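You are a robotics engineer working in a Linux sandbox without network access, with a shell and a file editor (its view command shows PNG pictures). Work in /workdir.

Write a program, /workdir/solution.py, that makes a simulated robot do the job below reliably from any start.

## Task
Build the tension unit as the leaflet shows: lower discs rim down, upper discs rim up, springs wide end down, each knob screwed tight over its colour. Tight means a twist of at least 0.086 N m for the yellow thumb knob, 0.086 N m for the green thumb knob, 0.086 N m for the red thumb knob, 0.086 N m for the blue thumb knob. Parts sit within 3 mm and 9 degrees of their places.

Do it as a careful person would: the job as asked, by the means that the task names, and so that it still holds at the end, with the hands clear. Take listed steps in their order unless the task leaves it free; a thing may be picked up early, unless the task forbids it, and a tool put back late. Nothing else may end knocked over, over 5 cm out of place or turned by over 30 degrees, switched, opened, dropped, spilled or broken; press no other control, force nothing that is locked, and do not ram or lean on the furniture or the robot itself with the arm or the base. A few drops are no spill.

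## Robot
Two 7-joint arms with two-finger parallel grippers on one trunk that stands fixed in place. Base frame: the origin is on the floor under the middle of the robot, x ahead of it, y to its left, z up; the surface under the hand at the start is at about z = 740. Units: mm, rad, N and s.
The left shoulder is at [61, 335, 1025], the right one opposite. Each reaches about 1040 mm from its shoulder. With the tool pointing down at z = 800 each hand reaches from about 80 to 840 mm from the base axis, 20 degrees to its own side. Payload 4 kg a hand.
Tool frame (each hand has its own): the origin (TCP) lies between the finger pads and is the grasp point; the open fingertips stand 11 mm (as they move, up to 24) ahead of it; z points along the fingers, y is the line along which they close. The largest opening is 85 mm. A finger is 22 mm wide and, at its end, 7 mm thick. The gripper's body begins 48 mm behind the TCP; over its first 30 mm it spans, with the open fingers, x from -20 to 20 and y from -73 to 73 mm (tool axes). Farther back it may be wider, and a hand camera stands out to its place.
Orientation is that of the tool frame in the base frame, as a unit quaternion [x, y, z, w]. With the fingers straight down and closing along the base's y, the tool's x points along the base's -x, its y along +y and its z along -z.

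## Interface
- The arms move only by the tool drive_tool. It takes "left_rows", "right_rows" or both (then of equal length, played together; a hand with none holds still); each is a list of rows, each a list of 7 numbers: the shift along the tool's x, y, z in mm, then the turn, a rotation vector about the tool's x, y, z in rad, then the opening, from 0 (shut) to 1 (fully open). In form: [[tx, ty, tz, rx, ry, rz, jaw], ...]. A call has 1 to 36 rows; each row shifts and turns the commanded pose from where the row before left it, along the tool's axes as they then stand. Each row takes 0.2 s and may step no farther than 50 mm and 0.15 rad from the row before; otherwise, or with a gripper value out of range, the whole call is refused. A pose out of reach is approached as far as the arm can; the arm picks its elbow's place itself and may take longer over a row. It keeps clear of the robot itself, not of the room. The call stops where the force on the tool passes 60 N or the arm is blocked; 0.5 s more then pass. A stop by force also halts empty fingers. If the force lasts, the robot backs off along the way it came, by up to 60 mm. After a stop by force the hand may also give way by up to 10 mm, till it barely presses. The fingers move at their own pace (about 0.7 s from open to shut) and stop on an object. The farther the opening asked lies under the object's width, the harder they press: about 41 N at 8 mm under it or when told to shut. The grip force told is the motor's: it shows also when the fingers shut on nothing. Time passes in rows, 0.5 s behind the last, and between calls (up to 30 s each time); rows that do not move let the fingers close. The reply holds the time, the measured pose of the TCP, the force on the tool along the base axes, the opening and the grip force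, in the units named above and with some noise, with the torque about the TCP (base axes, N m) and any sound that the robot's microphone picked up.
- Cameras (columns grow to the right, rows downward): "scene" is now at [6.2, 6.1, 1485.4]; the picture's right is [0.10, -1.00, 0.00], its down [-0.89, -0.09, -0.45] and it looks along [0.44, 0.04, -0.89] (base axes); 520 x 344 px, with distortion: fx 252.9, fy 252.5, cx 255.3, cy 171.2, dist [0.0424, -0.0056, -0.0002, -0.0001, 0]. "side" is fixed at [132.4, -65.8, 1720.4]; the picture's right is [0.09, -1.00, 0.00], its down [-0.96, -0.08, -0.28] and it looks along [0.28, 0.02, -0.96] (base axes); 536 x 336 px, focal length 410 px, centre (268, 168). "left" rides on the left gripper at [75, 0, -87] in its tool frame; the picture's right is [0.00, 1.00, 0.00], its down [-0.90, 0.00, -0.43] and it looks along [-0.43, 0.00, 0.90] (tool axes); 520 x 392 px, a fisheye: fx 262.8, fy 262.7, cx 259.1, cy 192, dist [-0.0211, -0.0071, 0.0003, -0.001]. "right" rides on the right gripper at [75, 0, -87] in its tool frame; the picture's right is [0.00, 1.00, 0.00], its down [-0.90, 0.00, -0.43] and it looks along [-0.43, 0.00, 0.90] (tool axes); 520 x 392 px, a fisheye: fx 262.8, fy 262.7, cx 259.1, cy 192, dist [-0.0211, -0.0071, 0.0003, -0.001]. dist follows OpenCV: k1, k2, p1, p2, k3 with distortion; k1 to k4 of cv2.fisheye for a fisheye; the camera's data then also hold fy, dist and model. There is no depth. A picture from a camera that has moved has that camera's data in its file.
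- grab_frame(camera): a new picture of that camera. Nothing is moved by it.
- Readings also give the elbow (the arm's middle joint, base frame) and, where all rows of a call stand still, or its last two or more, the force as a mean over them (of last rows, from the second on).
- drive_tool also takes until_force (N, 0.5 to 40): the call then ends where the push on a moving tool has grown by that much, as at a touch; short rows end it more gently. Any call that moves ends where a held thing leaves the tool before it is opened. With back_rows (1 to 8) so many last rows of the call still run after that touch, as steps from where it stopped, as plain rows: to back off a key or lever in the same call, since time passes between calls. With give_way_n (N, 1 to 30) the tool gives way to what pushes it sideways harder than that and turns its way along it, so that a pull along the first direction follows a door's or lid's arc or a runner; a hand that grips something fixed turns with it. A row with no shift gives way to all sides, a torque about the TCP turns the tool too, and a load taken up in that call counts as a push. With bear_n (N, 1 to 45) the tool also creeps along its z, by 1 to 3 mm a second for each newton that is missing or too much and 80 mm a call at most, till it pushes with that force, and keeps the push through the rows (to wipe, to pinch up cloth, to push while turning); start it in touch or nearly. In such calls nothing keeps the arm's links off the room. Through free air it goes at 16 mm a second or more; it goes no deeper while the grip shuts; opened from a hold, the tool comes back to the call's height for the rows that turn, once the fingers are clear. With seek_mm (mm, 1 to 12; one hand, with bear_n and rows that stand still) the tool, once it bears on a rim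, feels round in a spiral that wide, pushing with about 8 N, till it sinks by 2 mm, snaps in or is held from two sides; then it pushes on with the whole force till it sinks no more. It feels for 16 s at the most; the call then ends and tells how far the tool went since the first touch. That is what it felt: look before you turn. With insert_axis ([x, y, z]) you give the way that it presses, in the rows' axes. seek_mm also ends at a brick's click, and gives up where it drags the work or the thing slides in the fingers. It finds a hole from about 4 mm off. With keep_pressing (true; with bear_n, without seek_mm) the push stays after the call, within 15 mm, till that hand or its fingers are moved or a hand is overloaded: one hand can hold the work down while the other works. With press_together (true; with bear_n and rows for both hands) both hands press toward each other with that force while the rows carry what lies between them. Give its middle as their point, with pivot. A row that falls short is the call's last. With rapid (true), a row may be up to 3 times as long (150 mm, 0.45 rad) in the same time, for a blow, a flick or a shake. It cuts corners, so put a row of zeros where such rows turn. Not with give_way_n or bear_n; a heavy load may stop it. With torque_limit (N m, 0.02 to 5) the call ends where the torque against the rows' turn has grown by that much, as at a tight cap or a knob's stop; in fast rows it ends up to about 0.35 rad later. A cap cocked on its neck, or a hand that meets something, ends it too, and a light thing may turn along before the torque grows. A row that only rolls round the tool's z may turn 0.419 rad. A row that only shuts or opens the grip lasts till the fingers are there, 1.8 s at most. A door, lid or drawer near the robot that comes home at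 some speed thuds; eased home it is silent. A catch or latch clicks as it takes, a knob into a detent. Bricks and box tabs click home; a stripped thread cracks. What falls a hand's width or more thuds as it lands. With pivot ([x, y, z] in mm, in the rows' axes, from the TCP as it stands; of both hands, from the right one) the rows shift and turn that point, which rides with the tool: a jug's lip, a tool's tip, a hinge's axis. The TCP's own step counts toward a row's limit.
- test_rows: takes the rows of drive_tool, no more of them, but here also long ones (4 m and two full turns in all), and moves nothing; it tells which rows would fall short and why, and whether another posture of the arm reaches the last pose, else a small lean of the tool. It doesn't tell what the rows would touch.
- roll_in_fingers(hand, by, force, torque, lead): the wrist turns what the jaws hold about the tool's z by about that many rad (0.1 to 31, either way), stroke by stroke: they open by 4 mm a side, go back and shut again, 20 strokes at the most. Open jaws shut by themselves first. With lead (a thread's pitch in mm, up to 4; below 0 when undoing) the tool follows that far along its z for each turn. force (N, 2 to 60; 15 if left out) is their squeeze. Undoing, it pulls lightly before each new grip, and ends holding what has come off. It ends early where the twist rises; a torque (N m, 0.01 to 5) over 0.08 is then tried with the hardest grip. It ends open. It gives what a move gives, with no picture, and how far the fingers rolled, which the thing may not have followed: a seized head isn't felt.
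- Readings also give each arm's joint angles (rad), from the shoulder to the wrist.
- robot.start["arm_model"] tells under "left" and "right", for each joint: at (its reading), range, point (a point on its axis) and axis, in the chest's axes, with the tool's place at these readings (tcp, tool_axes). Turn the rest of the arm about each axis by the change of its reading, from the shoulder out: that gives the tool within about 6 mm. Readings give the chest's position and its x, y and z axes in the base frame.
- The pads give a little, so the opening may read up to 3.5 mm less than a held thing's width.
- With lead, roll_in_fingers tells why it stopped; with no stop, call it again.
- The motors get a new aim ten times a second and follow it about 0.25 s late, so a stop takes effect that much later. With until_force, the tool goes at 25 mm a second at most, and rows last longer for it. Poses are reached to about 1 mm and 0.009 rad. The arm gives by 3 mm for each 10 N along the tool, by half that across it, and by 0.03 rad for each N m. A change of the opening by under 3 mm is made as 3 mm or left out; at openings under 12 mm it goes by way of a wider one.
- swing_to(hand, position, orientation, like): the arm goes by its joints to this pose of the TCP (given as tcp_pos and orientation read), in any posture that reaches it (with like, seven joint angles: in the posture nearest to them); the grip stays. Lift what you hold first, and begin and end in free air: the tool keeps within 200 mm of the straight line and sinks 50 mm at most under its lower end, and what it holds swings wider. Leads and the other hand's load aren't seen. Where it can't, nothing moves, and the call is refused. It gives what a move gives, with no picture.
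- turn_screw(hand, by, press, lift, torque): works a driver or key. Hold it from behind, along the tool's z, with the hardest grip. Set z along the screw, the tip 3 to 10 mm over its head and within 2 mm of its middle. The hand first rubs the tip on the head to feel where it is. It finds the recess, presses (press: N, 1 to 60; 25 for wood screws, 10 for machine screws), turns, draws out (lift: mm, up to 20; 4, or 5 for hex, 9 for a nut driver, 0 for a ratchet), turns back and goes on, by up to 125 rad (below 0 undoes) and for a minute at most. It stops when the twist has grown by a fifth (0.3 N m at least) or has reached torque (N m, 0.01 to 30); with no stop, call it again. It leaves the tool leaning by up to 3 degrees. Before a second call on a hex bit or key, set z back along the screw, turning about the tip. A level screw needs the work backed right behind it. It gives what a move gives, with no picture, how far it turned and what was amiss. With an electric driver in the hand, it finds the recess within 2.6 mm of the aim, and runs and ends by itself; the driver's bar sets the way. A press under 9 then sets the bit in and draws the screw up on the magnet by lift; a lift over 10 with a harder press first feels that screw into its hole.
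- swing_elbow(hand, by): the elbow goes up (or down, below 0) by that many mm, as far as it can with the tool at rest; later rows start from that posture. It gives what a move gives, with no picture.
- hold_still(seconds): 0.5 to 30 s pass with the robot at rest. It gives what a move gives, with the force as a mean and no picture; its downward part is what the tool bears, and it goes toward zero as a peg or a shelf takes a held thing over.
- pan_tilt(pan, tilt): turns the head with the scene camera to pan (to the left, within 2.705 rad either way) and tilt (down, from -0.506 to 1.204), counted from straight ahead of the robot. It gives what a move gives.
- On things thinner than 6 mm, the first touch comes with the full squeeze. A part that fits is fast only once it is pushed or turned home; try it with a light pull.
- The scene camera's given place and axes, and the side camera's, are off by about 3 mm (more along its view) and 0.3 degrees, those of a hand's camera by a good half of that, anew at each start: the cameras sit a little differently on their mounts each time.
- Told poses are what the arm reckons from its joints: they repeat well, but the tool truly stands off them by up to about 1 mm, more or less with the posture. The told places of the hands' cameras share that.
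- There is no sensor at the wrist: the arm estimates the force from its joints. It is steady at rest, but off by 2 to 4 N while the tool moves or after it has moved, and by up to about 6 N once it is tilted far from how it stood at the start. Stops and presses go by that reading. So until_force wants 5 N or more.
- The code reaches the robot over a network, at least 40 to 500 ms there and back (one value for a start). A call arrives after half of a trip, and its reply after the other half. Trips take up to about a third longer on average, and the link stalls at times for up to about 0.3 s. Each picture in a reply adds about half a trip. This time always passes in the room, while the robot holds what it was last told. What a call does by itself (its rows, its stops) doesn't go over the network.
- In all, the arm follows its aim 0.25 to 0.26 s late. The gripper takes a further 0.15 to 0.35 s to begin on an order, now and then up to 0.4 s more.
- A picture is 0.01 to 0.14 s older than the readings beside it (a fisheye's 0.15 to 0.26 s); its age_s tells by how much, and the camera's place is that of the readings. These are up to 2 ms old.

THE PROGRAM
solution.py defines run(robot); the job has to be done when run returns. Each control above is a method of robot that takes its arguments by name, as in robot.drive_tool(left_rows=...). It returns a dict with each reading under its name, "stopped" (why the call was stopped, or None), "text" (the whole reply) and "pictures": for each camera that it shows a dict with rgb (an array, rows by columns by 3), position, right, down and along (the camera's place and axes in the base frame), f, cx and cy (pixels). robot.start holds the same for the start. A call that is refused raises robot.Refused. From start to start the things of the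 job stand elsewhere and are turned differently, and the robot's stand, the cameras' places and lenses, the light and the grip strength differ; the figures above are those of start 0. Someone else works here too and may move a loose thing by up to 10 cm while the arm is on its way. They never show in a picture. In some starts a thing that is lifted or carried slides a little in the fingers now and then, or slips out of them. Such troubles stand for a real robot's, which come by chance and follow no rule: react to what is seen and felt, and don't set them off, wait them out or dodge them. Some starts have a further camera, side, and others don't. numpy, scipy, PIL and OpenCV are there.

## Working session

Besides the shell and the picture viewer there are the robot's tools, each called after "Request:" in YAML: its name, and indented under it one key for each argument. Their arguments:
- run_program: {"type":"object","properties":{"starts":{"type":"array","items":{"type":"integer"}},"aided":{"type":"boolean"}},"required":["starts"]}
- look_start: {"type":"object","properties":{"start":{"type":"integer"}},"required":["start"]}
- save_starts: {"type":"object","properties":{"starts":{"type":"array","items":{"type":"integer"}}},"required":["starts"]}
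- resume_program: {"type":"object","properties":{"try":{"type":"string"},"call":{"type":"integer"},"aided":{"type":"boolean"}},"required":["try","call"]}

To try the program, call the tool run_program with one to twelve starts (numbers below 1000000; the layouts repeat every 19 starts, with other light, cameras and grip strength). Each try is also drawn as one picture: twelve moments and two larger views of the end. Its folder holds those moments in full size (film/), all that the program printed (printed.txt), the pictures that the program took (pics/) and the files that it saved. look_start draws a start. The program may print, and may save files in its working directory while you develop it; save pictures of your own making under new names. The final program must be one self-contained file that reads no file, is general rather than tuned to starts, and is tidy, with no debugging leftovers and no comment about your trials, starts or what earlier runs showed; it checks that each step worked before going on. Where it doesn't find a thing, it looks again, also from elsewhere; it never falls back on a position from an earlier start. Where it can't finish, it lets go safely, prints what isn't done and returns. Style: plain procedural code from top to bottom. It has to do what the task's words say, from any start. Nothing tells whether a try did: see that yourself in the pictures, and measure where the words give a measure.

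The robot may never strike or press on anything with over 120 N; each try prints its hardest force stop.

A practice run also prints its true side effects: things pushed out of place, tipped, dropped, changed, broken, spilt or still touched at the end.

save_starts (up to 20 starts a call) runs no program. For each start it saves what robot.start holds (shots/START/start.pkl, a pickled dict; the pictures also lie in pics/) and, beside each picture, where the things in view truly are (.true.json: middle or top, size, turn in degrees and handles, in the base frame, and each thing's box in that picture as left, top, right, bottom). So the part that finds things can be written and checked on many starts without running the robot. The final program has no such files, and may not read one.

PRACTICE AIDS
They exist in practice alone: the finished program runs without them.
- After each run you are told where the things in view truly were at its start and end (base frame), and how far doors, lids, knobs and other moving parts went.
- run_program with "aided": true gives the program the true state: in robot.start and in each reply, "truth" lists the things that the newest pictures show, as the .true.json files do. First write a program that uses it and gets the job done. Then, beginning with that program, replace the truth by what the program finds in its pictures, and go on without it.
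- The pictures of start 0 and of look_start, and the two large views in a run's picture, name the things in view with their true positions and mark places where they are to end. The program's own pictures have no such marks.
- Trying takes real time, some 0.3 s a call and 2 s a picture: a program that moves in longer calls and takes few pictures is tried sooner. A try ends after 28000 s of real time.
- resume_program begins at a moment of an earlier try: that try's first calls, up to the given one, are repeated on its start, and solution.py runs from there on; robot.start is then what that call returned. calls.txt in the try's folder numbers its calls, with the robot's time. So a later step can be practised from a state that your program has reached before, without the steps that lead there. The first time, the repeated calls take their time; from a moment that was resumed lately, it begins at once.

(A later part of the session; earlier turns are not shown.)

```bash
cd /workdir; cat dev/t2.py; cat dev/t3.py; cat dev/e6.py; cat tr.py; cat dev/mont.py
```

```text
import sys; sys.path.insert(0,'dev')
from camt import *
from scipy.optimize import least_squares
from scipy.ndimage import map_coordinates, gaussian_filter1d
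np.set_printoptions(suppress=True,precision=2,linewidth=200)
S=pickle.load(open('runs/004_start0/shots.pkl','rb'))
def centres(b,pitch=52.):
    e=np.array([-np.sin(b[3]),np.cos(b[3]),0]); return np.array([b[:3]+e*pitch*(1.5-i) for i in range(4)])
def corr(p,x):
    q=dict(p); A=axes(p); q['position']=p['position']+A.T@x[:3]; A2=Rot.from_rotvec(x[3:6]).as_matrix()@A
    q['right'],q['down'],q['along']=A2; return q
def edges(p,C,r0,span):
    rgb=p['rgb'].astype(float); out=[]
    ang=np.linspace(0,2*np.pi,90,endpoint=False); rr=np.arange(-span,span+.01,.2)+r0
    for i,c in enumerate(C):
        P=c+np.stack([np.outer(np.cos(ang),rr),np.outer(np.sin(ang),rr),np.zeros((90,len(rr)))],-1)
        uv=project(p,P)
        V=np.stack([map_coordinates(rgb[...,k],[uv[...,1],uv[...,0]],order=1) for k in range(3)],-1)
        ch=V[...,[2,0,1,0][i]]
        a=V[:,:4].mean(1); b=V[:,-4:].mean(1)
        sa=(a.max(1)-a.min(1))/(a.max(1)+1); sb=(b.max(1)-b.min(1))/(b.max(1)+1)
        ok=(sa>.4)&(sb<.25)&(b.min(1)>110)
        g=gaussian_filter1d(ch,2,axis=1,order=1); k=g[:,1:-1].argmax(1)+1; j=np.arange(90)
        off=0.5*(g[j,k-1]-g[j,k+1])/(g[j,k-1]-2*g[j,k]+g[j,k+1]-1e-9)
        r=rr[k]+.2*np.clip(off,-1,1)
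        Q=c+np.stack([np.cos(ang)*r,np.sin(ang)*r,0*r],-1)
        out+= [(i,*w) for w in project(p,Q)[ok]]
    return np.array(out)
def res1(p,E,b,pitch,rad):
    d=ray(p,E[:,1:]); t=(b[2]-p['position'][2])/d[:,2]; X=p['position']+d*t[:,None]
    return np.linalg.norm((X-centres(b,pitch)[E[:,0].astype(int)])[:,:2],axis=1)-rad
for h in ('left','right'):
    P=[s['pic'] for s in S if s['cam']==h and s['tag']=='cal']
    x=np.r_[517,-10,766,0,52,19,np.zeros(6)]
    for span in (4,2.5,2):
        E=[edges(corr(p,x[6:]),centres(x[:4],x[4]),x[5],span) for p in P]
        f=lambda x: np.concatenate([res1(corr(p,x[6:]),e,x[:4],x[4],x[5]) for p,e in zip(P,E)])
        r=least_squares(f,x,loss='soft_l1',f_scale=.2,x_scale=np.r_[1,1,1,.01,1,1,1,1,1,.01,.01,.01]); x=r.x
        print(h,x[:3],np.degrees(x[3]),x[4:9],np.degrees(x[9:]),np.median(abs(r.fun)),[len(e) for e in E])
    A=axes(P[0]); print('offset world',A.T@x[6:9])
    for p,e in zip(P,E):
        q=corr(p,x[6:]); r=least_squares(lambda b:res1(q,e,b,x[4],x[5]),x[:4],loss='soft_l1',f_scale=.2)
        print('   ',r.x[:3]-x[:3],np.degrees(r.x[3]-x[3]).round(2),np.median(abs(r.fun)).round(3))
import sys; sys.path.insert(0,'dev'); sys.path.insert(0,'.')
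from camt import *
from tr import truth
np.set_printoptions(suppress=True,precision=0,linewidth=200)
def ringk(a,b,res):
    n=int(b/res)+1; y,x=np.mgrid[-n:n+1,-n:n+1]*res; r=np.hypot(x,y); k=((r>=a)&(r<=b)).astype(np.float32); return k/k.sum()
def findbase(p):
    res=2.; c=(550,120); half=(300,400)
    im=ortho(p,c,768,half,res).astype(np.float32)
    rgb=p['rgb'][...,::-1].reshape(-1,3).astype(float); l=rgb.min(1); w=np.median(rgb[(l>np.percentile(l,88))&(l<=np.percentile(l,97))],0)
    im=im/w.astype(np.float32)
    sat=1-im.min(2)/(im.max(2)+.02); wh=np.clip(im.min(2),0,.8)*(sat<.25)
    sc=cv2.filter2D(np.clip(sat,0,.6),-1,ringk(9,17,res))+cv2.filter2D(wh,-1,ringk(22,29,res))
    best=(-1,)
    for yaw in np.radians(np.arange(-40,41,2)):
        m=None
        for i in range(4):
            d=52*(1.5-i)*np.array([-np.sin(yaw),np.cos(yaw)])/res
            w=cv2.warpAffine(sc,np.float32([[1,0,d[1]],[0,1,d[0]]]),sc.shape[::-1]); m=w if m is None else np.minimum(m,w)
        i,j=np.unravel_index(m.argmax(),m.shape)
        if m[i,j]>best[0]: best=(m[i,j],c[0]+half[0]-i*res,c[1]+half[1]-j*res,np.degrees(yaw))
    return best
B={}
for s in range(19):
    st=pickle.load(open(f'shots/{s}/start.pkl','rb'))
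    b=findbase(st['pictures']['left']); B[s]=b[1:]
    y=np.radians(b[3]); e=np.array([-np.sin(y),np.cos(y)]); C=np.array([np.array(b[1:3])+e*52*(1.5-i) for i in range(4)])
    d=lambda P,sy:np.hypot(P[...,0]-60,P[...,1]-sy)
    T=truth(s)
    g=lambda n:np.array([t['centre'] for t in T if n in t['name']])
    print(s,round(float(b[0]),2),np.array(b[1:]),'L',d(C,330),'R',d(C,-330),'bar',d(g('bar'),330),'disc',d(g('disc'),330).min().round(),d(g('disc'),330).max().round(),'spr L/R',d(g('spring'),330).max().round(),d(g('spring'),-330).max().round(),'knob',d(g('knob'),330),d(g('knob'),-330))
pickle.dump(B,open('dev/bases.pkl','wb'))
def pick(h,xy,ztip,yaw,op,cl,tag):
    p=np.array([*xy,ztip+24.])
    move(h,[*S.cmd[h][0][:2],860]); move(h,[*xy,860],tool(yaw),jaw=op/85)
    move(h,p+15*Z); move(h,p,step=10,still=1); trim(h,p,tol=.4); grip(h,cl)
    move(h,p+20*Z,step=10); move(h,[*xy,860],still=1)
def probe(h,xy,ztop,offs,tag):
    for o in offs:
        q=np.array(xy)+o
        move(h,[*S.cmd[h][0][:2],ztop+2.5],tag='  trim'); move(h,[*q,ztop+2.5],still=1,tag='  trim'); a=pose(h)[0]
        move(h,[*q,ztop-6],step=1.5,until_force=6,tag='  trim'); b=pose(h)[0]
        print('PROBE',tag,o,'start',a[:2]-xy,'end',b-[*xy,ztop],'F',S.last[h+'_wrist_force'],'stop',bool(S.last['stopped']))
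    move(h,[*S.cmd[h][0][:2],ztop+2.5],tag='  trim')
def put(h,xy,ztop,zend,op):
    p=np.array([*xy,ztop+2.5]); move(h,p); trim(h,p,tol=.35); shot(h,'over')
    move(h,[*xy,zend],step=3,until_force=6,tag='insert'); grip(h,op); move(h,[*xy,860],step=20)
def run(robot):
    init(robot)
    offs=[(0,0),(0,.8),(0,-.8),(0,1.3),(0,-1.3),(0,2),(0,-2),(.8,0),(-.8,0),(1.3,0),(-1.3,0),(2,0),(-2,0)]
    try:
        move('right',[400,-420,1050],tool())
        h='left'; c=np.array([517.62,-10.72]); post=lambda i:c+[0,52*(1.5-i)]
        pick(h,(335.1,172.6),742,np.radians(99.2),26,0,'bar')
        xy=c+[28.6,.4]; move(h,[*xy,860],tool(np.pi/2)); move(h,[*xy,812]); probe(h,xy,808,offs,'bar'); put(h,xy,808,793,20)
        pick(h,(406.2,208.2),750,0,36,0,'low')
        xy=post(1); move(h,[*xy,860]); zt=804-3-6+24; move(h,[*xy,zt+5]); probe(h,xy,zt,offs,'low'); put(h,xy,zt,769+24,34)
        pick(h,(416.3,257.1),753,0,36,0,'up')
        move(h,[*xy,860]); zt=804-6+24; move(h,[*xy,zt+5]); probe(h,xy,zt,offs,'up'); put(h,xy,zt,777+24,34)
        move(h,[400,400,1000],tool())
        h='right'; c=np.array([517.08,-10]); xy=post(1)
        pick(h,(392,-196),749,0,28,0,'spring')
        move(h,[*xy,860]); zt=804+1+24; move(h,[*xy,zt+5]); probe(h,xy,zt,offs+[(0,3),(0,-3)],'spring'); put(h,xy,zt,783+24,24)
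        pick(h,(440,-83),741.5,0,40,0,'knob')
        move(h,[*xy,860]); zt=804+1.5+24; move(h,[*xy,zt+5]); probe(h,xy,zt,offs+[(0,3),(0,-3)],'knob')
    finally: dump()
import json,glob,pickle,numpy as np
def truth(s):
    T={}
    for f in glob.glob(f'shots/{s}/pics/*.true.json'):
        for t in json.load(open(f))['things']:
            T[(t['name'],tuple(t['centre']))]=t
    return list(T.values())
if __name__=='__main__':
  for s in range(19):
    st=pickle.load(open(f'shots/{s}/start.pkl','rb'))
    T=truth(s)
    print('==',s,st['left_tcp_pos'],st['left_orientation'],st['right_tcp_pos'],st['right_orientation'],st['chest position'],list(st['pictures']),st['head pan, tilt'])
    for n in sorted(set(t['name'] for t in T)):
        L=[t for t in T if t['name']==n]
        if len(L)>1: print('  ',n,len(L),L[0]['yaw'],[tuple(int(v) for v in t['centre']) for t in L][:2])
        else: print('  ',n,L[0]['centre'],L[0]['yaw'],L[0]['tilt'])
import sys,pickle,cv2,numpy as np
S=pickle.load(open(sys.argv[1]+'/shots.pkl','rb'))
ids=eval(sys.argv[2]); n=int(sys.argv[3]) if len(sys.argv)>3 else 4
crop=eval(sys.argv[4]) if len(sys.argv)>4 else (140,380,130,390)
ims=[]
for i in ids:
    if i>=len(S): break
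    im=S[i]['pic']['rgb'][crop[0]:crop[1],crop[2]:crop[3],::-1][::-1,::-1]; k=1760/n/im.shape[1]
    im=cv2.resize(np.ascontiguousarray(im),None,fx=k,fy=k,interpolation=cv2.INTER_CUBIC); cv2.putText(im,f"{i} {S[i]['tag']}",(5,20),0,.6,(0,255,255),2); ims.append(im)
while len(ims)%n: ims.append(ims[0]*0)
cv2.imwrite('v/a.png',np.vstack([np.hstack(ims[i:i+n]) for i in range(0,len(ims),n)]))
```

View /workdir/v/lay0.png

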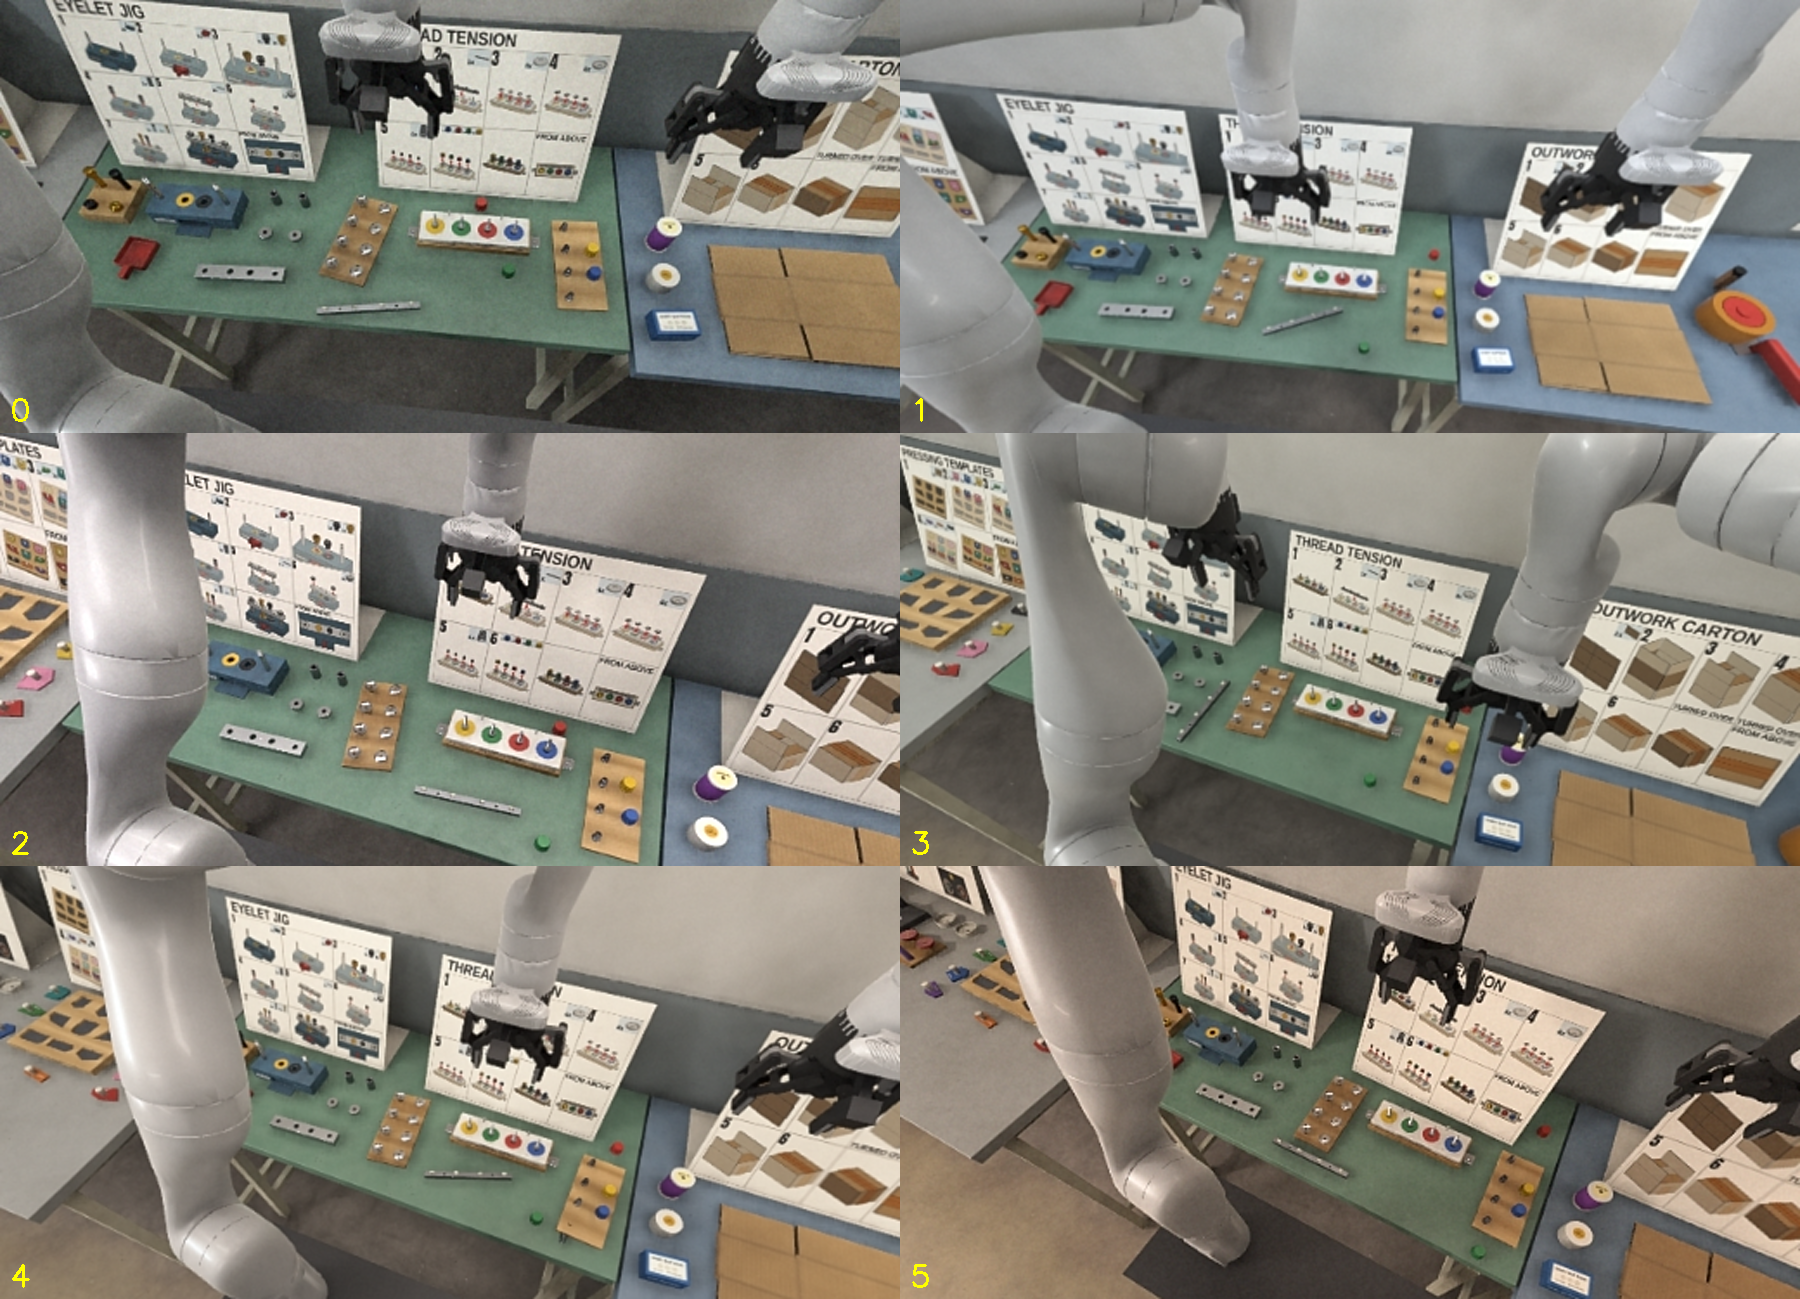

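```bash
cd /workdir; python3 tr.py | head -150; cat shots/0/pics/*left*.true.json | head -60; ls runs/005_start0 runs/009_start0; python3 -c "
import pickle
for r in ('003','004','005'):
    S=pickle.load(open(f'runs/{r}_start0/shots.pkl','rb'))
    print(r,[(i,s['cam'][0],s['tag']) for i,s in enumerate(S)])
"
```

```text
== 0 [446.7, 108.2, 1076.7] [0.0, 1.0, 0.0, 0.0] [455.7, -296.9, 1055.1] [0.0, 1.0, 0.0, 0.001] [-0.2, -0.1, 1024.7] ['scene', 'right', 'left', 'side'] [0.098, 1.108]
   eyelet bar [335.0, 173.0, 750.0] -81.0 0
   green thumb knob [440.0, -83.0, 749.0] -175.0 0
   red thumb knob [595.0, -21.0, 749.0] -179.0 0
   tension disc 8 78.0 [(406, 208, 758), (416, 257, 761)]
   tension spring 4 -87.0 [(392, -196, 757), (444, -194, 757)]
   yellow thumb knob [498.0, -241.0, 757.0] -87.0 0
== 1 [435.3, 148.4, 1052.2] [0.0, 1.0, 0.0, 0.0] [447.9, -308.2, 1068.6] [0.0, 1.0, 0.001, 0.0] [0.1, 0.1, 1024.7] ['scene', 'right', 'left', 'side'] [0.113, 1.009]
   eyelet bar [405.0, 143.0, 750.0] 116.0 0
   green thumb knob [352.0, -3.0, 749.0] -86.0 0
   red thumb knob [634.0, -160.0, 749.0] -130.0 0
   tension disc 8 87.0 [(396, 307, 758), (399, 357, 761)]
   tension spring 4 -91.0 [(406, -114, 757), (458, -115, 757)]
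   yellow thumb knob [508.0, -166.0, 757.0] -91.0 0
== 2 [530.1, 119.2, 1018.5] [0.0, 1.0, 0.0, 0.0] [517.9, -382.8, 1013.6] [-0.001, 1.0, 0.0, 0.002] [0.2, -0.0, 1024.7] ['scene', 'right', 'left', 'side'] [0.311, 1.0]
   eyelet bar [334.0, 74.0, 750.0] 95.0 0
   green thumb knob [300.0, -67.0, 749.0] 98.0 0
   red thumb knob [534.0, -54.0, 749.0] -70.0 0
   tension disc 8 102.0 [(365, 249, 758), (355, 298, 761)]
   tension spring 4 -89.0 [(336, -149, 757), (388, -148, 757)]
   yellow thumb knob [449.0, -189.0, 757.0] -130.0 0
== 3 [491.6, 415.8, 1084.4] [-0.001, 1.0, 0.0, 0.0] [375.3, -29.8, 1062.3] [0.0, 1.0, 0.0, 0.0] [-0.0, -0.0, 1024.7] ['scene', 'right', 'left', 'side'] [0.372, 0.937]
   eyelet bar [463.0, 543.0, 750.0] 177.0 0
   green thumb knob [423.0, 131.0, 749.0] -167.0 0
   red thumb knob [683.0, -13.0, 749.0] 131.0 0
   tension disc 8 95.0 [(462, 404, 758), (457, 454, 761)]
   tension spring 4 -91.0 [(453, 43, 757), (505, 43, 757)]
   yellow thumb knob [556.0, -8.0, 757.0] -91.0 0
== 4 [449.2, 98.2, 1047.4] [0.0, 1.0, 0.0, 0.0] [474.9, -264.7, 1067.1] [0.0, 1.0, 0.0, 0.0] [-0.0, 0.1, 1025.0] ['scene', 'right', 'left', 'side'] [0.384, 1.026]
   eyelet bar [410.0, 131.0, 750.0] -70.0 0
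   green thumb knob [367.0, -33.0, 749.0] -175.0 0
   red thumb knob [599.0, -156.0, 749.0] 44.0 0
   tension disc 8 96.0 [(397, 290, 758), (392, 339, 761)]
   tension spring 4 99.0 [(346, -92, 746), (431, -102, 757)]
   yellow thumb knob [479.0, -156.0, 757.0] -95.0 0
== 5 [433.9, 153.8, 1104.6] [-0.001, 1.0, 0.001, 0.0] [478.4, -258.3, 1060.2] [-0.002, 1.0, 0.001, 0.002] [0.1, -0.2, 1024.9] ['scene', 'right', 'left', 'side'] [0.503, 1.11]
   eyelet bar [296.0, 278.0, 750.0] -89.0 0
   green thumb knob [277.0, -119.0, 749.0] -109.0 0
   red thumb knob [613.0, -155.0, 749.0] 172.0 0
   tension disc 8 90.0 [(349, 270, 758), (349, 320, 761)]
   tension spring 4 -90.0 [(344, -111, 757), (396, -111, 757)]
   yellow thumb knob [447.0, -161.0, 757.0] -90.0 0
== 6 [463.9, 283.4, 1072.0] [-0.001, 1.0, 0.0, 0.001] [509.6, -188.3, 1040.1] [0.0, 1.0, 0.0, 0.0] [0.1, -0.0, 1024.9] ['scene', 'right', 'left', 'side'] [0.67, 0.983]
   eyelet bar [342.0, 168.0, 750.0] -107.0 0
   green thumb knob [274.0, 258.0, 749.0] -20.0 0
   red thumb knob [676.0, 2.0, 749.0] -81.0 0
   tension disc 8 105.0 [(314, 388, 758), (302, 436, 761)]
   tension spring 4 -89.0 [(329, -5, 757), (381, -4, 757)]
   yellow thumb knob [416.0, 119.0, 749.0] -108.0 0
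== 7 [429.8, 164.1, 1083.5] [0.0, 1.0, 0.0, 0.0] [517.3, -353.9, 1024.1] [0.0, 1.0, 0.0, 0.001] [0.1, 0.1, 1024.8] ['scene', 'right', 'left', 'side'] [0.086, 0.981]
   eyelet bar [381.0, 238.0, 750.0] -83.0 0
   green thumb knob [458.0, -56.0, 749.0] 164.0 0
   red thumb knob [618.0, -223.0, 753.0] -94.0 23
   tension disc 8 77.0 [(450, 265, 758), (462, 313, 761)]
   tension spring 4 -94.0 [(466, -130, 757), (518, -134, 757)]
   yellow thumb knob [566.0, -187.0, 757.0] -94.0 0
== 8 [510.5, 185.8, 1007.3] [0.0, 1.0, 0.0, 0.0] [477.5, -259.3, 1005.1] [0.0, 1.0, 0.001, -0.001] [-0.2, -0.1, 1024.8] ['scene', 'right', 'left', 'side'] [0.447, 0.799]
   eyelet bar [571.0, 65.0, 750.0] -78.0 0
   green thumb knob [545.0, -137.0, 749.0] 127.0 0
   red thumb knob [786.0, -48.0, 749.0] -131.0 0
   tension disc 8 69.0 [(562, 327, 758), (580, 374, 761)]
   tension spring 4 -93.0 [(606, -99, 757), (658, -102, 757)]
   yellow thumb knob [637.0, 63.0, 749.0] -19.0 0
== 9 [530.5, 256.7, 1003.3] [0.0, 1.0, 0.0, 0.0] [432.8, -153.4, 1090.0] [-0.001, 1.0, 0.0, 0.001] [-0.1, -0.3, 1024.8] ['scene', 'right', 'left', 'side'] [0.269, 1.101]
   eyelet bar [538.0, 216.0, 750.0] -92.0 0
   green thumb knob [323.0, 90.0, 749.0] 53.0 0
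   red thumb knob [600.0, -68.0, 749.0] -6.0 0
   tension disc 8 80.0 [(334, 416, 758), (342, 465, 761)]
   tension spring 4 -91.0 [(325, -8, 757), (377, -9, 757)]
   yellow thumb knob [428.0, -59.0, 757.0] -91.0 0
== 10 [471.4, 270.9, 1084.1] [0.0, 1.0, 0.0, 0.0] [500.6, -212.2, 1038.0] [0.0, 1.0, 0.0, 0.0] [-0.1, -0.1, 1024.8] ['scene', 'right', 'left', 'side'] [0.443, 1.107]
   eyelet bar [336.0, 352.0, 750.0] 78.0 0
   green thumb knob [344.0, -106.0, 749.0] 76.0 0
   red thumb knob [595.0, -21.0, 749.0] -169.0 0
   tension disc 8 94.0 [(404, 357, 758), (400, 406, 761)]
   tension spring 4 110.0 [(378, -36, 757), (451, -40, 757)]
   yellow thumb knob [439.0, 4.0, 749.0] -148.0 0
== 11 [496.0, 222.4, 1054.9] [0.0, 1.0, 0.0, 0.0] [491.2, -233.0, 1046.2] [0.0, 1.0, 0.0, 0.001] [0.0, -0.0, 1024.7] ['scene', 'right', 'left', 'side'] [0.159, 1.117]
   eyelet bar [365.0, 124.0, 750.0] 116.0 0
   green thumb knob [276.0, 27.0, 749.0] 177.0 0
   red thumb knob [611.0, -98.0, 749.0] -131.0 0
   tension disc 8 116.0 [(369, 294, 758), (347, 339, 761)]
   tension spring 4 -91.0 [(350, -31, 757), (402, -33, 757)]
   yellow thumb knob [453.0, -113.0, 754.0] -75.0 27
== 12 [521.0, 153.7, 1015.7] [0.001, 1.0, 0.0, -0.001] [517.2, -354.2, 1009.8] [-0.002, 1.0, -0.001, 0.0] [0.0, 0.2, 1024.9] ['scene', 'right', 'left', 'side'] [0.105, 1.004]
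   eyelet bar [340.0, 320.0, 750.0] 91.0 0
   green thumb knob [318.0, -121.0, 749.0] 127.0 0
   red thumb knob [682.0, -213.0, 749.0] -153.0 0
   tension disc 8 98.0 [(404, 239, 758), (398, 289, 761)]
   tension spring 4 -100.0 [(395, -120, 757), (446, -129, 757)]
   yellow thumb knob [488.0, -176.0, 757.0] 28.0 0
== 13 [501.2, 210.1, 1031.4] [0.0, 1.0, -0.001, 0.0] [416.8, -195.1, 1078.9] [0.001, 1.0, 0.0, 0.0] [0.1, -0.1, 1024.7] ['scene', 'right', 'left', 'side'] [0.496, 0.972]
   eyelet bar [411.0, 106.0, 750.0] 92.0 0
   green thumb knob [357.0, -14.0, 749.0] -180.0 0
   red thumb knob [592.0, 10.0, 749.0] 38.0 0
   tension disc 8 82.0 [(404, 289, 758), (411, 339, 761)]
   tension spring 4 -105.0 [(426, -59, 757), (476, -73, 757)]
   yellow thumb knob [514.0, -134.0, 757.0] -105.0 0
== 14 [515.8, 170.0, 1026.9] [-0.001, 1.0, 0.0, 0.0] [494.8, -224.2, 1003.8] [-0.001, 1.0, 0.0, 0.0] [0.1, 0.1, 1024.9] ['scene', 'right', 'left', 'side'] [0.241, 1.08]
   eyelet bar [370.0, 120.0, 750.0] -66.0 0
   green thumb knob [276.0, 54.0, 749.0] -143.0 0
   red thumb knob [609.0, -112.0, 749.0] 108.0 0
   tension disc 8 107.0 [(334, 300, 758), (320, 348, 761)]
   tension spring 4 -94.0 [(334, -45, 757), (385, -49, 757)]
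   yellow thumb knob [435.0, -118.0, 757.0] 52.0 0
== 15 [504.1, 389.4, 1071.6] [0.001, 1.0, 0.0, 0.001] [536.6, -83.5, 1018.2] [0.0, 1.0, 0.0, 0.0] [-0.1, -0.0, 1024.9] ['scene', 'right', 'left', 'side'] [0.302, 0.997]
   eyelet bar [337.0, 379.0, 750.0] -88.0 0
   green thumb knob [355.0, 165.0, 749.0] 93.0 0
   red thumb knob [523.0, -57.0, 757.0] -100.0 0
   tension disc 8 105.0 [(406, 355, 758), (393, 403, 761)]
   tension spring 4 -99.0 [(373, 30, 757), (424, 22, 757)]
   yellow thumb knob [468.0, -36.0, 757.0] -99.0 0
== 16 [411.4, 205.1, 1111.4] [0.0, 1.0, 0.0, 0.0] [440.3, -133.2, 1051.9] [0.0, 1.0, -0.001, -0.001] [0.1, 0.0, 1024.8] ['scene', 'right', 'left', 'side'] [0.394, 1.033]
   eyelet bar [351.0, 206.0, 750.0] 114.0 0
   green thumb knob [303.0, 77.0, 749.0] 132.0 0
   red thumb knob [535.0, 68.0, 749.0] -20.0 0
   tension disc 8 99.0 [(367, 398, 758), (358, 447, 761)]
   tension spring 4 -87.0 [(360, -3, 757), (412, 0, 757)]
   yellow thumb knob [467.0, -48.0, 757.0] -87.0 0
== 17 [434.6, 149.5, 1064.5] [0.0, 1.0, -0.001, -0.001] [436.8, -144.5, 1094.8] [0.001, 1.0, 0.0, 0.002] [-0.0, -0.2, 1024.8] ['scene', 'right', 'left', 'side'] [0.271, 1.002]
   eyelet bar [410.0, 174.0, 750.0] 86.0 0
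   green thumb knob [362.0, 120.0, 749.0] -29.0 0
   red thumb knob [642.0, -126.0, 749.0] 166.0 0
   tension disc 8 71.0 [(353, 379, 758), (369, 426, 761)]
   tension spring 4 -91.0 [(392, -46, 757), (444, -47, 757)]
   yellow thumb knob [495.0, -98.0, 757.0] -91.0 0
== 18 [438.2, 137.6, 1070.7] [0.001, 1.0, 0.0, 0.0] [404.4, -219.1, 1106.1] [0.001, 1.0, -0.001, 0.001] [-0.1, 0.2, 1024.8] ['scene', 'right', 'left', 'side'] [0.36, 1.007]
   eyelet bar [387.0, 80.0, 750.0] 100.0 0
   green thumb knob [343.0, -169.0, 749.0] -146.0 0
   red thumb knob [646.0, -112.0, 749.0] -88.0 0
   tension disc 8 98.0 [(368, 279, 758), (361, 329, 761)]
   tension spring 4 -90.0 [(399, -90, 757), (451, -90, 757)]
   yellow thumb knob [503.0, -140.0, 757.0] -90.0 0
{"time_s": 0.0, "things": [{"name": "eyelet bar", "centre": [335.0, 173.0, 750.0], "size": [190.0, 12.0, 20.0], "yaw": -81.0, "tilt": 0, "foot_top_z": [740.0, 760.0], "box": [241, 40, 364, 72]}, {"name": "tension disc", "centre": [406.0, 208.0, 758.0], "size": [25.0, 24.0, 5.0], "yaw": 78.0, "tilt": 180, "foot_top_z": [756.0, 761.0], "box": [315, 91, 333, 107]}, {"name": "tension disc", "centre": [416.0, 257.0, 761.0], "size": [25.0, 24.0, 5.0], "yaw": 78.0, "tilt": 0, "foot_top_z": [759.0, 764.0], "box": [346, 99, 362, 116]}, {"name": "tension spring", "centre": [392.0, -196.0, 757.0], "size": [15.0, 15.0, 18.0], "yaw": -87.0, "tilt": 0, "foot_top_z": [748.0, 766.0], "box": [84, 99, 96, 109]}, {"name": "tension disc", "centre": [457.0, 198.0, 758.0], "size": [25.0, 24.0, 5.0], "yaw": 78.0, "tilt": 180, "foot_top_z": [756.0, 761.0], "box": [308, 122, 324, 138]}, {"name": "tension disc", "centre": [467.0, 246.0, 761.0], "size": [25.0, 24.0, 5.0], "yaw": 78.0, "tilt": 0, "foot_top_z": [759.0, 764.0], "box": [338, 130, 353, 145]},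 {"name": "tension spring", "centre": [444.0, -194.0, 757.0], "size": [15.0, 15.0, 18.0], "yaw": -87.0, "tilt": 0, "foot_top_z": [748.0, 766.0], "box": [89, 126, 100, 135]}, {"name": "tension disc", "centre": [508.0, 187.0, 758.0], "size": [25.0, 24.0, 5.0], "yaw": 78.0, "tilt": 180, "foot_top_z": [756.0, 761.0], "box": [300, 152, 316, 167]}, {"name": "tension disc", "centre": [518.0, 236.0, 761.0], "size": [25.0, 24.0, 5.0], "yaw": 78.0, "tilt": 0, "foot_top_z": [759.0, 764.0], "box": [329, 159, 344, 174]}, {"name": "tension spring", "centre": [496.0, -191.0, 757.0], "size": [15.0, 15.0, 18.0], "yaw": -87.0, "tilt": 0, "foot_top_z": [748.0, 766.0], "box": [95, 153, 105, 162]}, {"name": "tension disc", "centre": [559.0, 177.0, 758.0], "size": [25.0, 24.0, 5.0], "yaw": 78.0, "tilt": 180, "foot_top_z": [756.0, 761.0], "box": [292, 181, 307, 195]}, {"name": "tension disc", "centre": [569.0, 226.0, 761.0], "size": [25.0, 24.0, 5.0], "yaw": 78.0, "tilt": 0, "foot_top_z": [759.0, 764.0], "box": [321, 188, 335, 201]}, {"name": "tension spring", "centre": [548.0, -189.0, 757.0], "size": [15.0, 15.0, 18.0], "yaw": -87.0, "tilt": 0, "foot_top_z": [748.0, 766.0], "box": [102, 178, 111, 187]}, {"name": "yellow thumb knob", "centre": [498.0, -241.0, 757.0], "size": [26.0, 24.0, 18.0], "yaw": -87.0, "tilt": 0, "foot_top_z": [748.0, 766.0], "box": [74, 152, 89, 168]}, {"name": "green thumb knob", "centre": [440.0, -83.0, 749.0], "size": [26.0, 24.0, 18.0], "yaw": -175.0, "tilt": 0, "foot_top_z": [740.0, 758.0], "box": [139, 114, 156, 131]}, {"name": "red thumb knob", "centre": [595.0, -21.0, 749.0], "size": [26.0, 24.0, 18.0], "yaw": -179.0, "tilt": 0, "foot_top_z": [740.0, 758.0], "box": [184, 196, 197, 212]}]}runs/005_start0:
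calls.txt
film
film.png
pics
printed.txt
shots.pkl
solution.py

runs/009_start0:
calls.txt
film
film.png
pics
printed.txt
shots.pkl
solution.py
003 [(0, 'l', 'leaf'), (1, 'l', 'leaf'), (2, 'l', 'leaf'), (3, 'l', 'leaf'), (4, 'l', 'leaf'), (5, 'l', 'leaf'), (6, 'l', 'leaf'), (7, 'l', 'leaf'), (8, 'l', 'base'), (9, 'l', 'base'), (10, 'l', 'bar'), (11, 'l', 'bar'), (12, 'l', 'disc'), (13, 'l', 'disc'), (14, 'r', 'spring'), (15, 'r', 'spring'), (16, 's', '')]
004 [(0, 'l', 'cal'), (1, 'l', 'cal'), (2, 'l', 'cal'), (3, 'l', 'cal'), (4, 'l', 'cal'), (5, 'l', 'cal'), (6, 'l', 'cal'), (7, 'l', 'cal'), (8, 'l', 'cal'), (9, 'l', 'cal'), (10, 'l', 'cal'), (11, 'l', 'jaw'), (12, 'l', 'jaw'), (13, 'l', 'jaw'), (14, 'l', 'jaw'), (15, 'r', 'cal'), (16, 'r', 'cal'), (17, 'r', 'cal'), (18, 'r', 'cal'), (19, 'r', 'cal'), (20, 'r', 'cal'), (21, 'r', 'cal'), (22, 'r', 'cal'), (23, 'r', 'cal'), (24, 'r', 'cal'), (25, 'r', 'cal'), (26, 'r', 'jaw'), (27, 'r', 'jaw'), (28, 'r', 'jaw'), (29, 'r', 'jaw')]
005 [(0, 'l', 'bar hover'), (1, 'l', 'bar held'), (2, 'l', 'bar lifted'), (3, 'l', 'bar over'), (4, 'l', 'bar down'), (5, 'l', 'bar done'), (6, 'l', 'low hover'), (7, 'l', 'low held'), (8, 'l', 'low lifted'), (9, 'l', 'low over'), (10, 'l', 'low down'), (11, 'l', 'low done'), (12, 'l', 'up hover'), (13, 'l', 'up held'), (14, 'l', 'up lifted'), (15, 'l', 'up over'), (16, 'l', 'up down'), (17, 'l', 'up done'), (18, 'r', 'spring hover'), (19, 'r', 'spring held'), (20, 'r', 'spring lifted'), (21, 'r', 'spring over'), (22, 'r', 'spring down'), (23, 'r', 'spring done'), (24, 'r', 'knob hover'), (25, 'r', 'knob held'), (26, 'r', 'knob lifted'), (27, 'r', 'knob over'), (28, 'r', 'knob down')]
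```

```bash
cd /workdir; python3 dev/mont.py runs/005_start0 "[0,2,3,5,6,8,9,11,12,14,15,17]" 4 "(0,392,0,520)"; cp v/a.png v/b.png;  python3 dev/mont.py runs/005_start0 "[6,8,9,11,12,14,15,17,18,20,21,23,24,26,27,28]" 4 "(160,340,170,350)"
```

```text
(no output)
```

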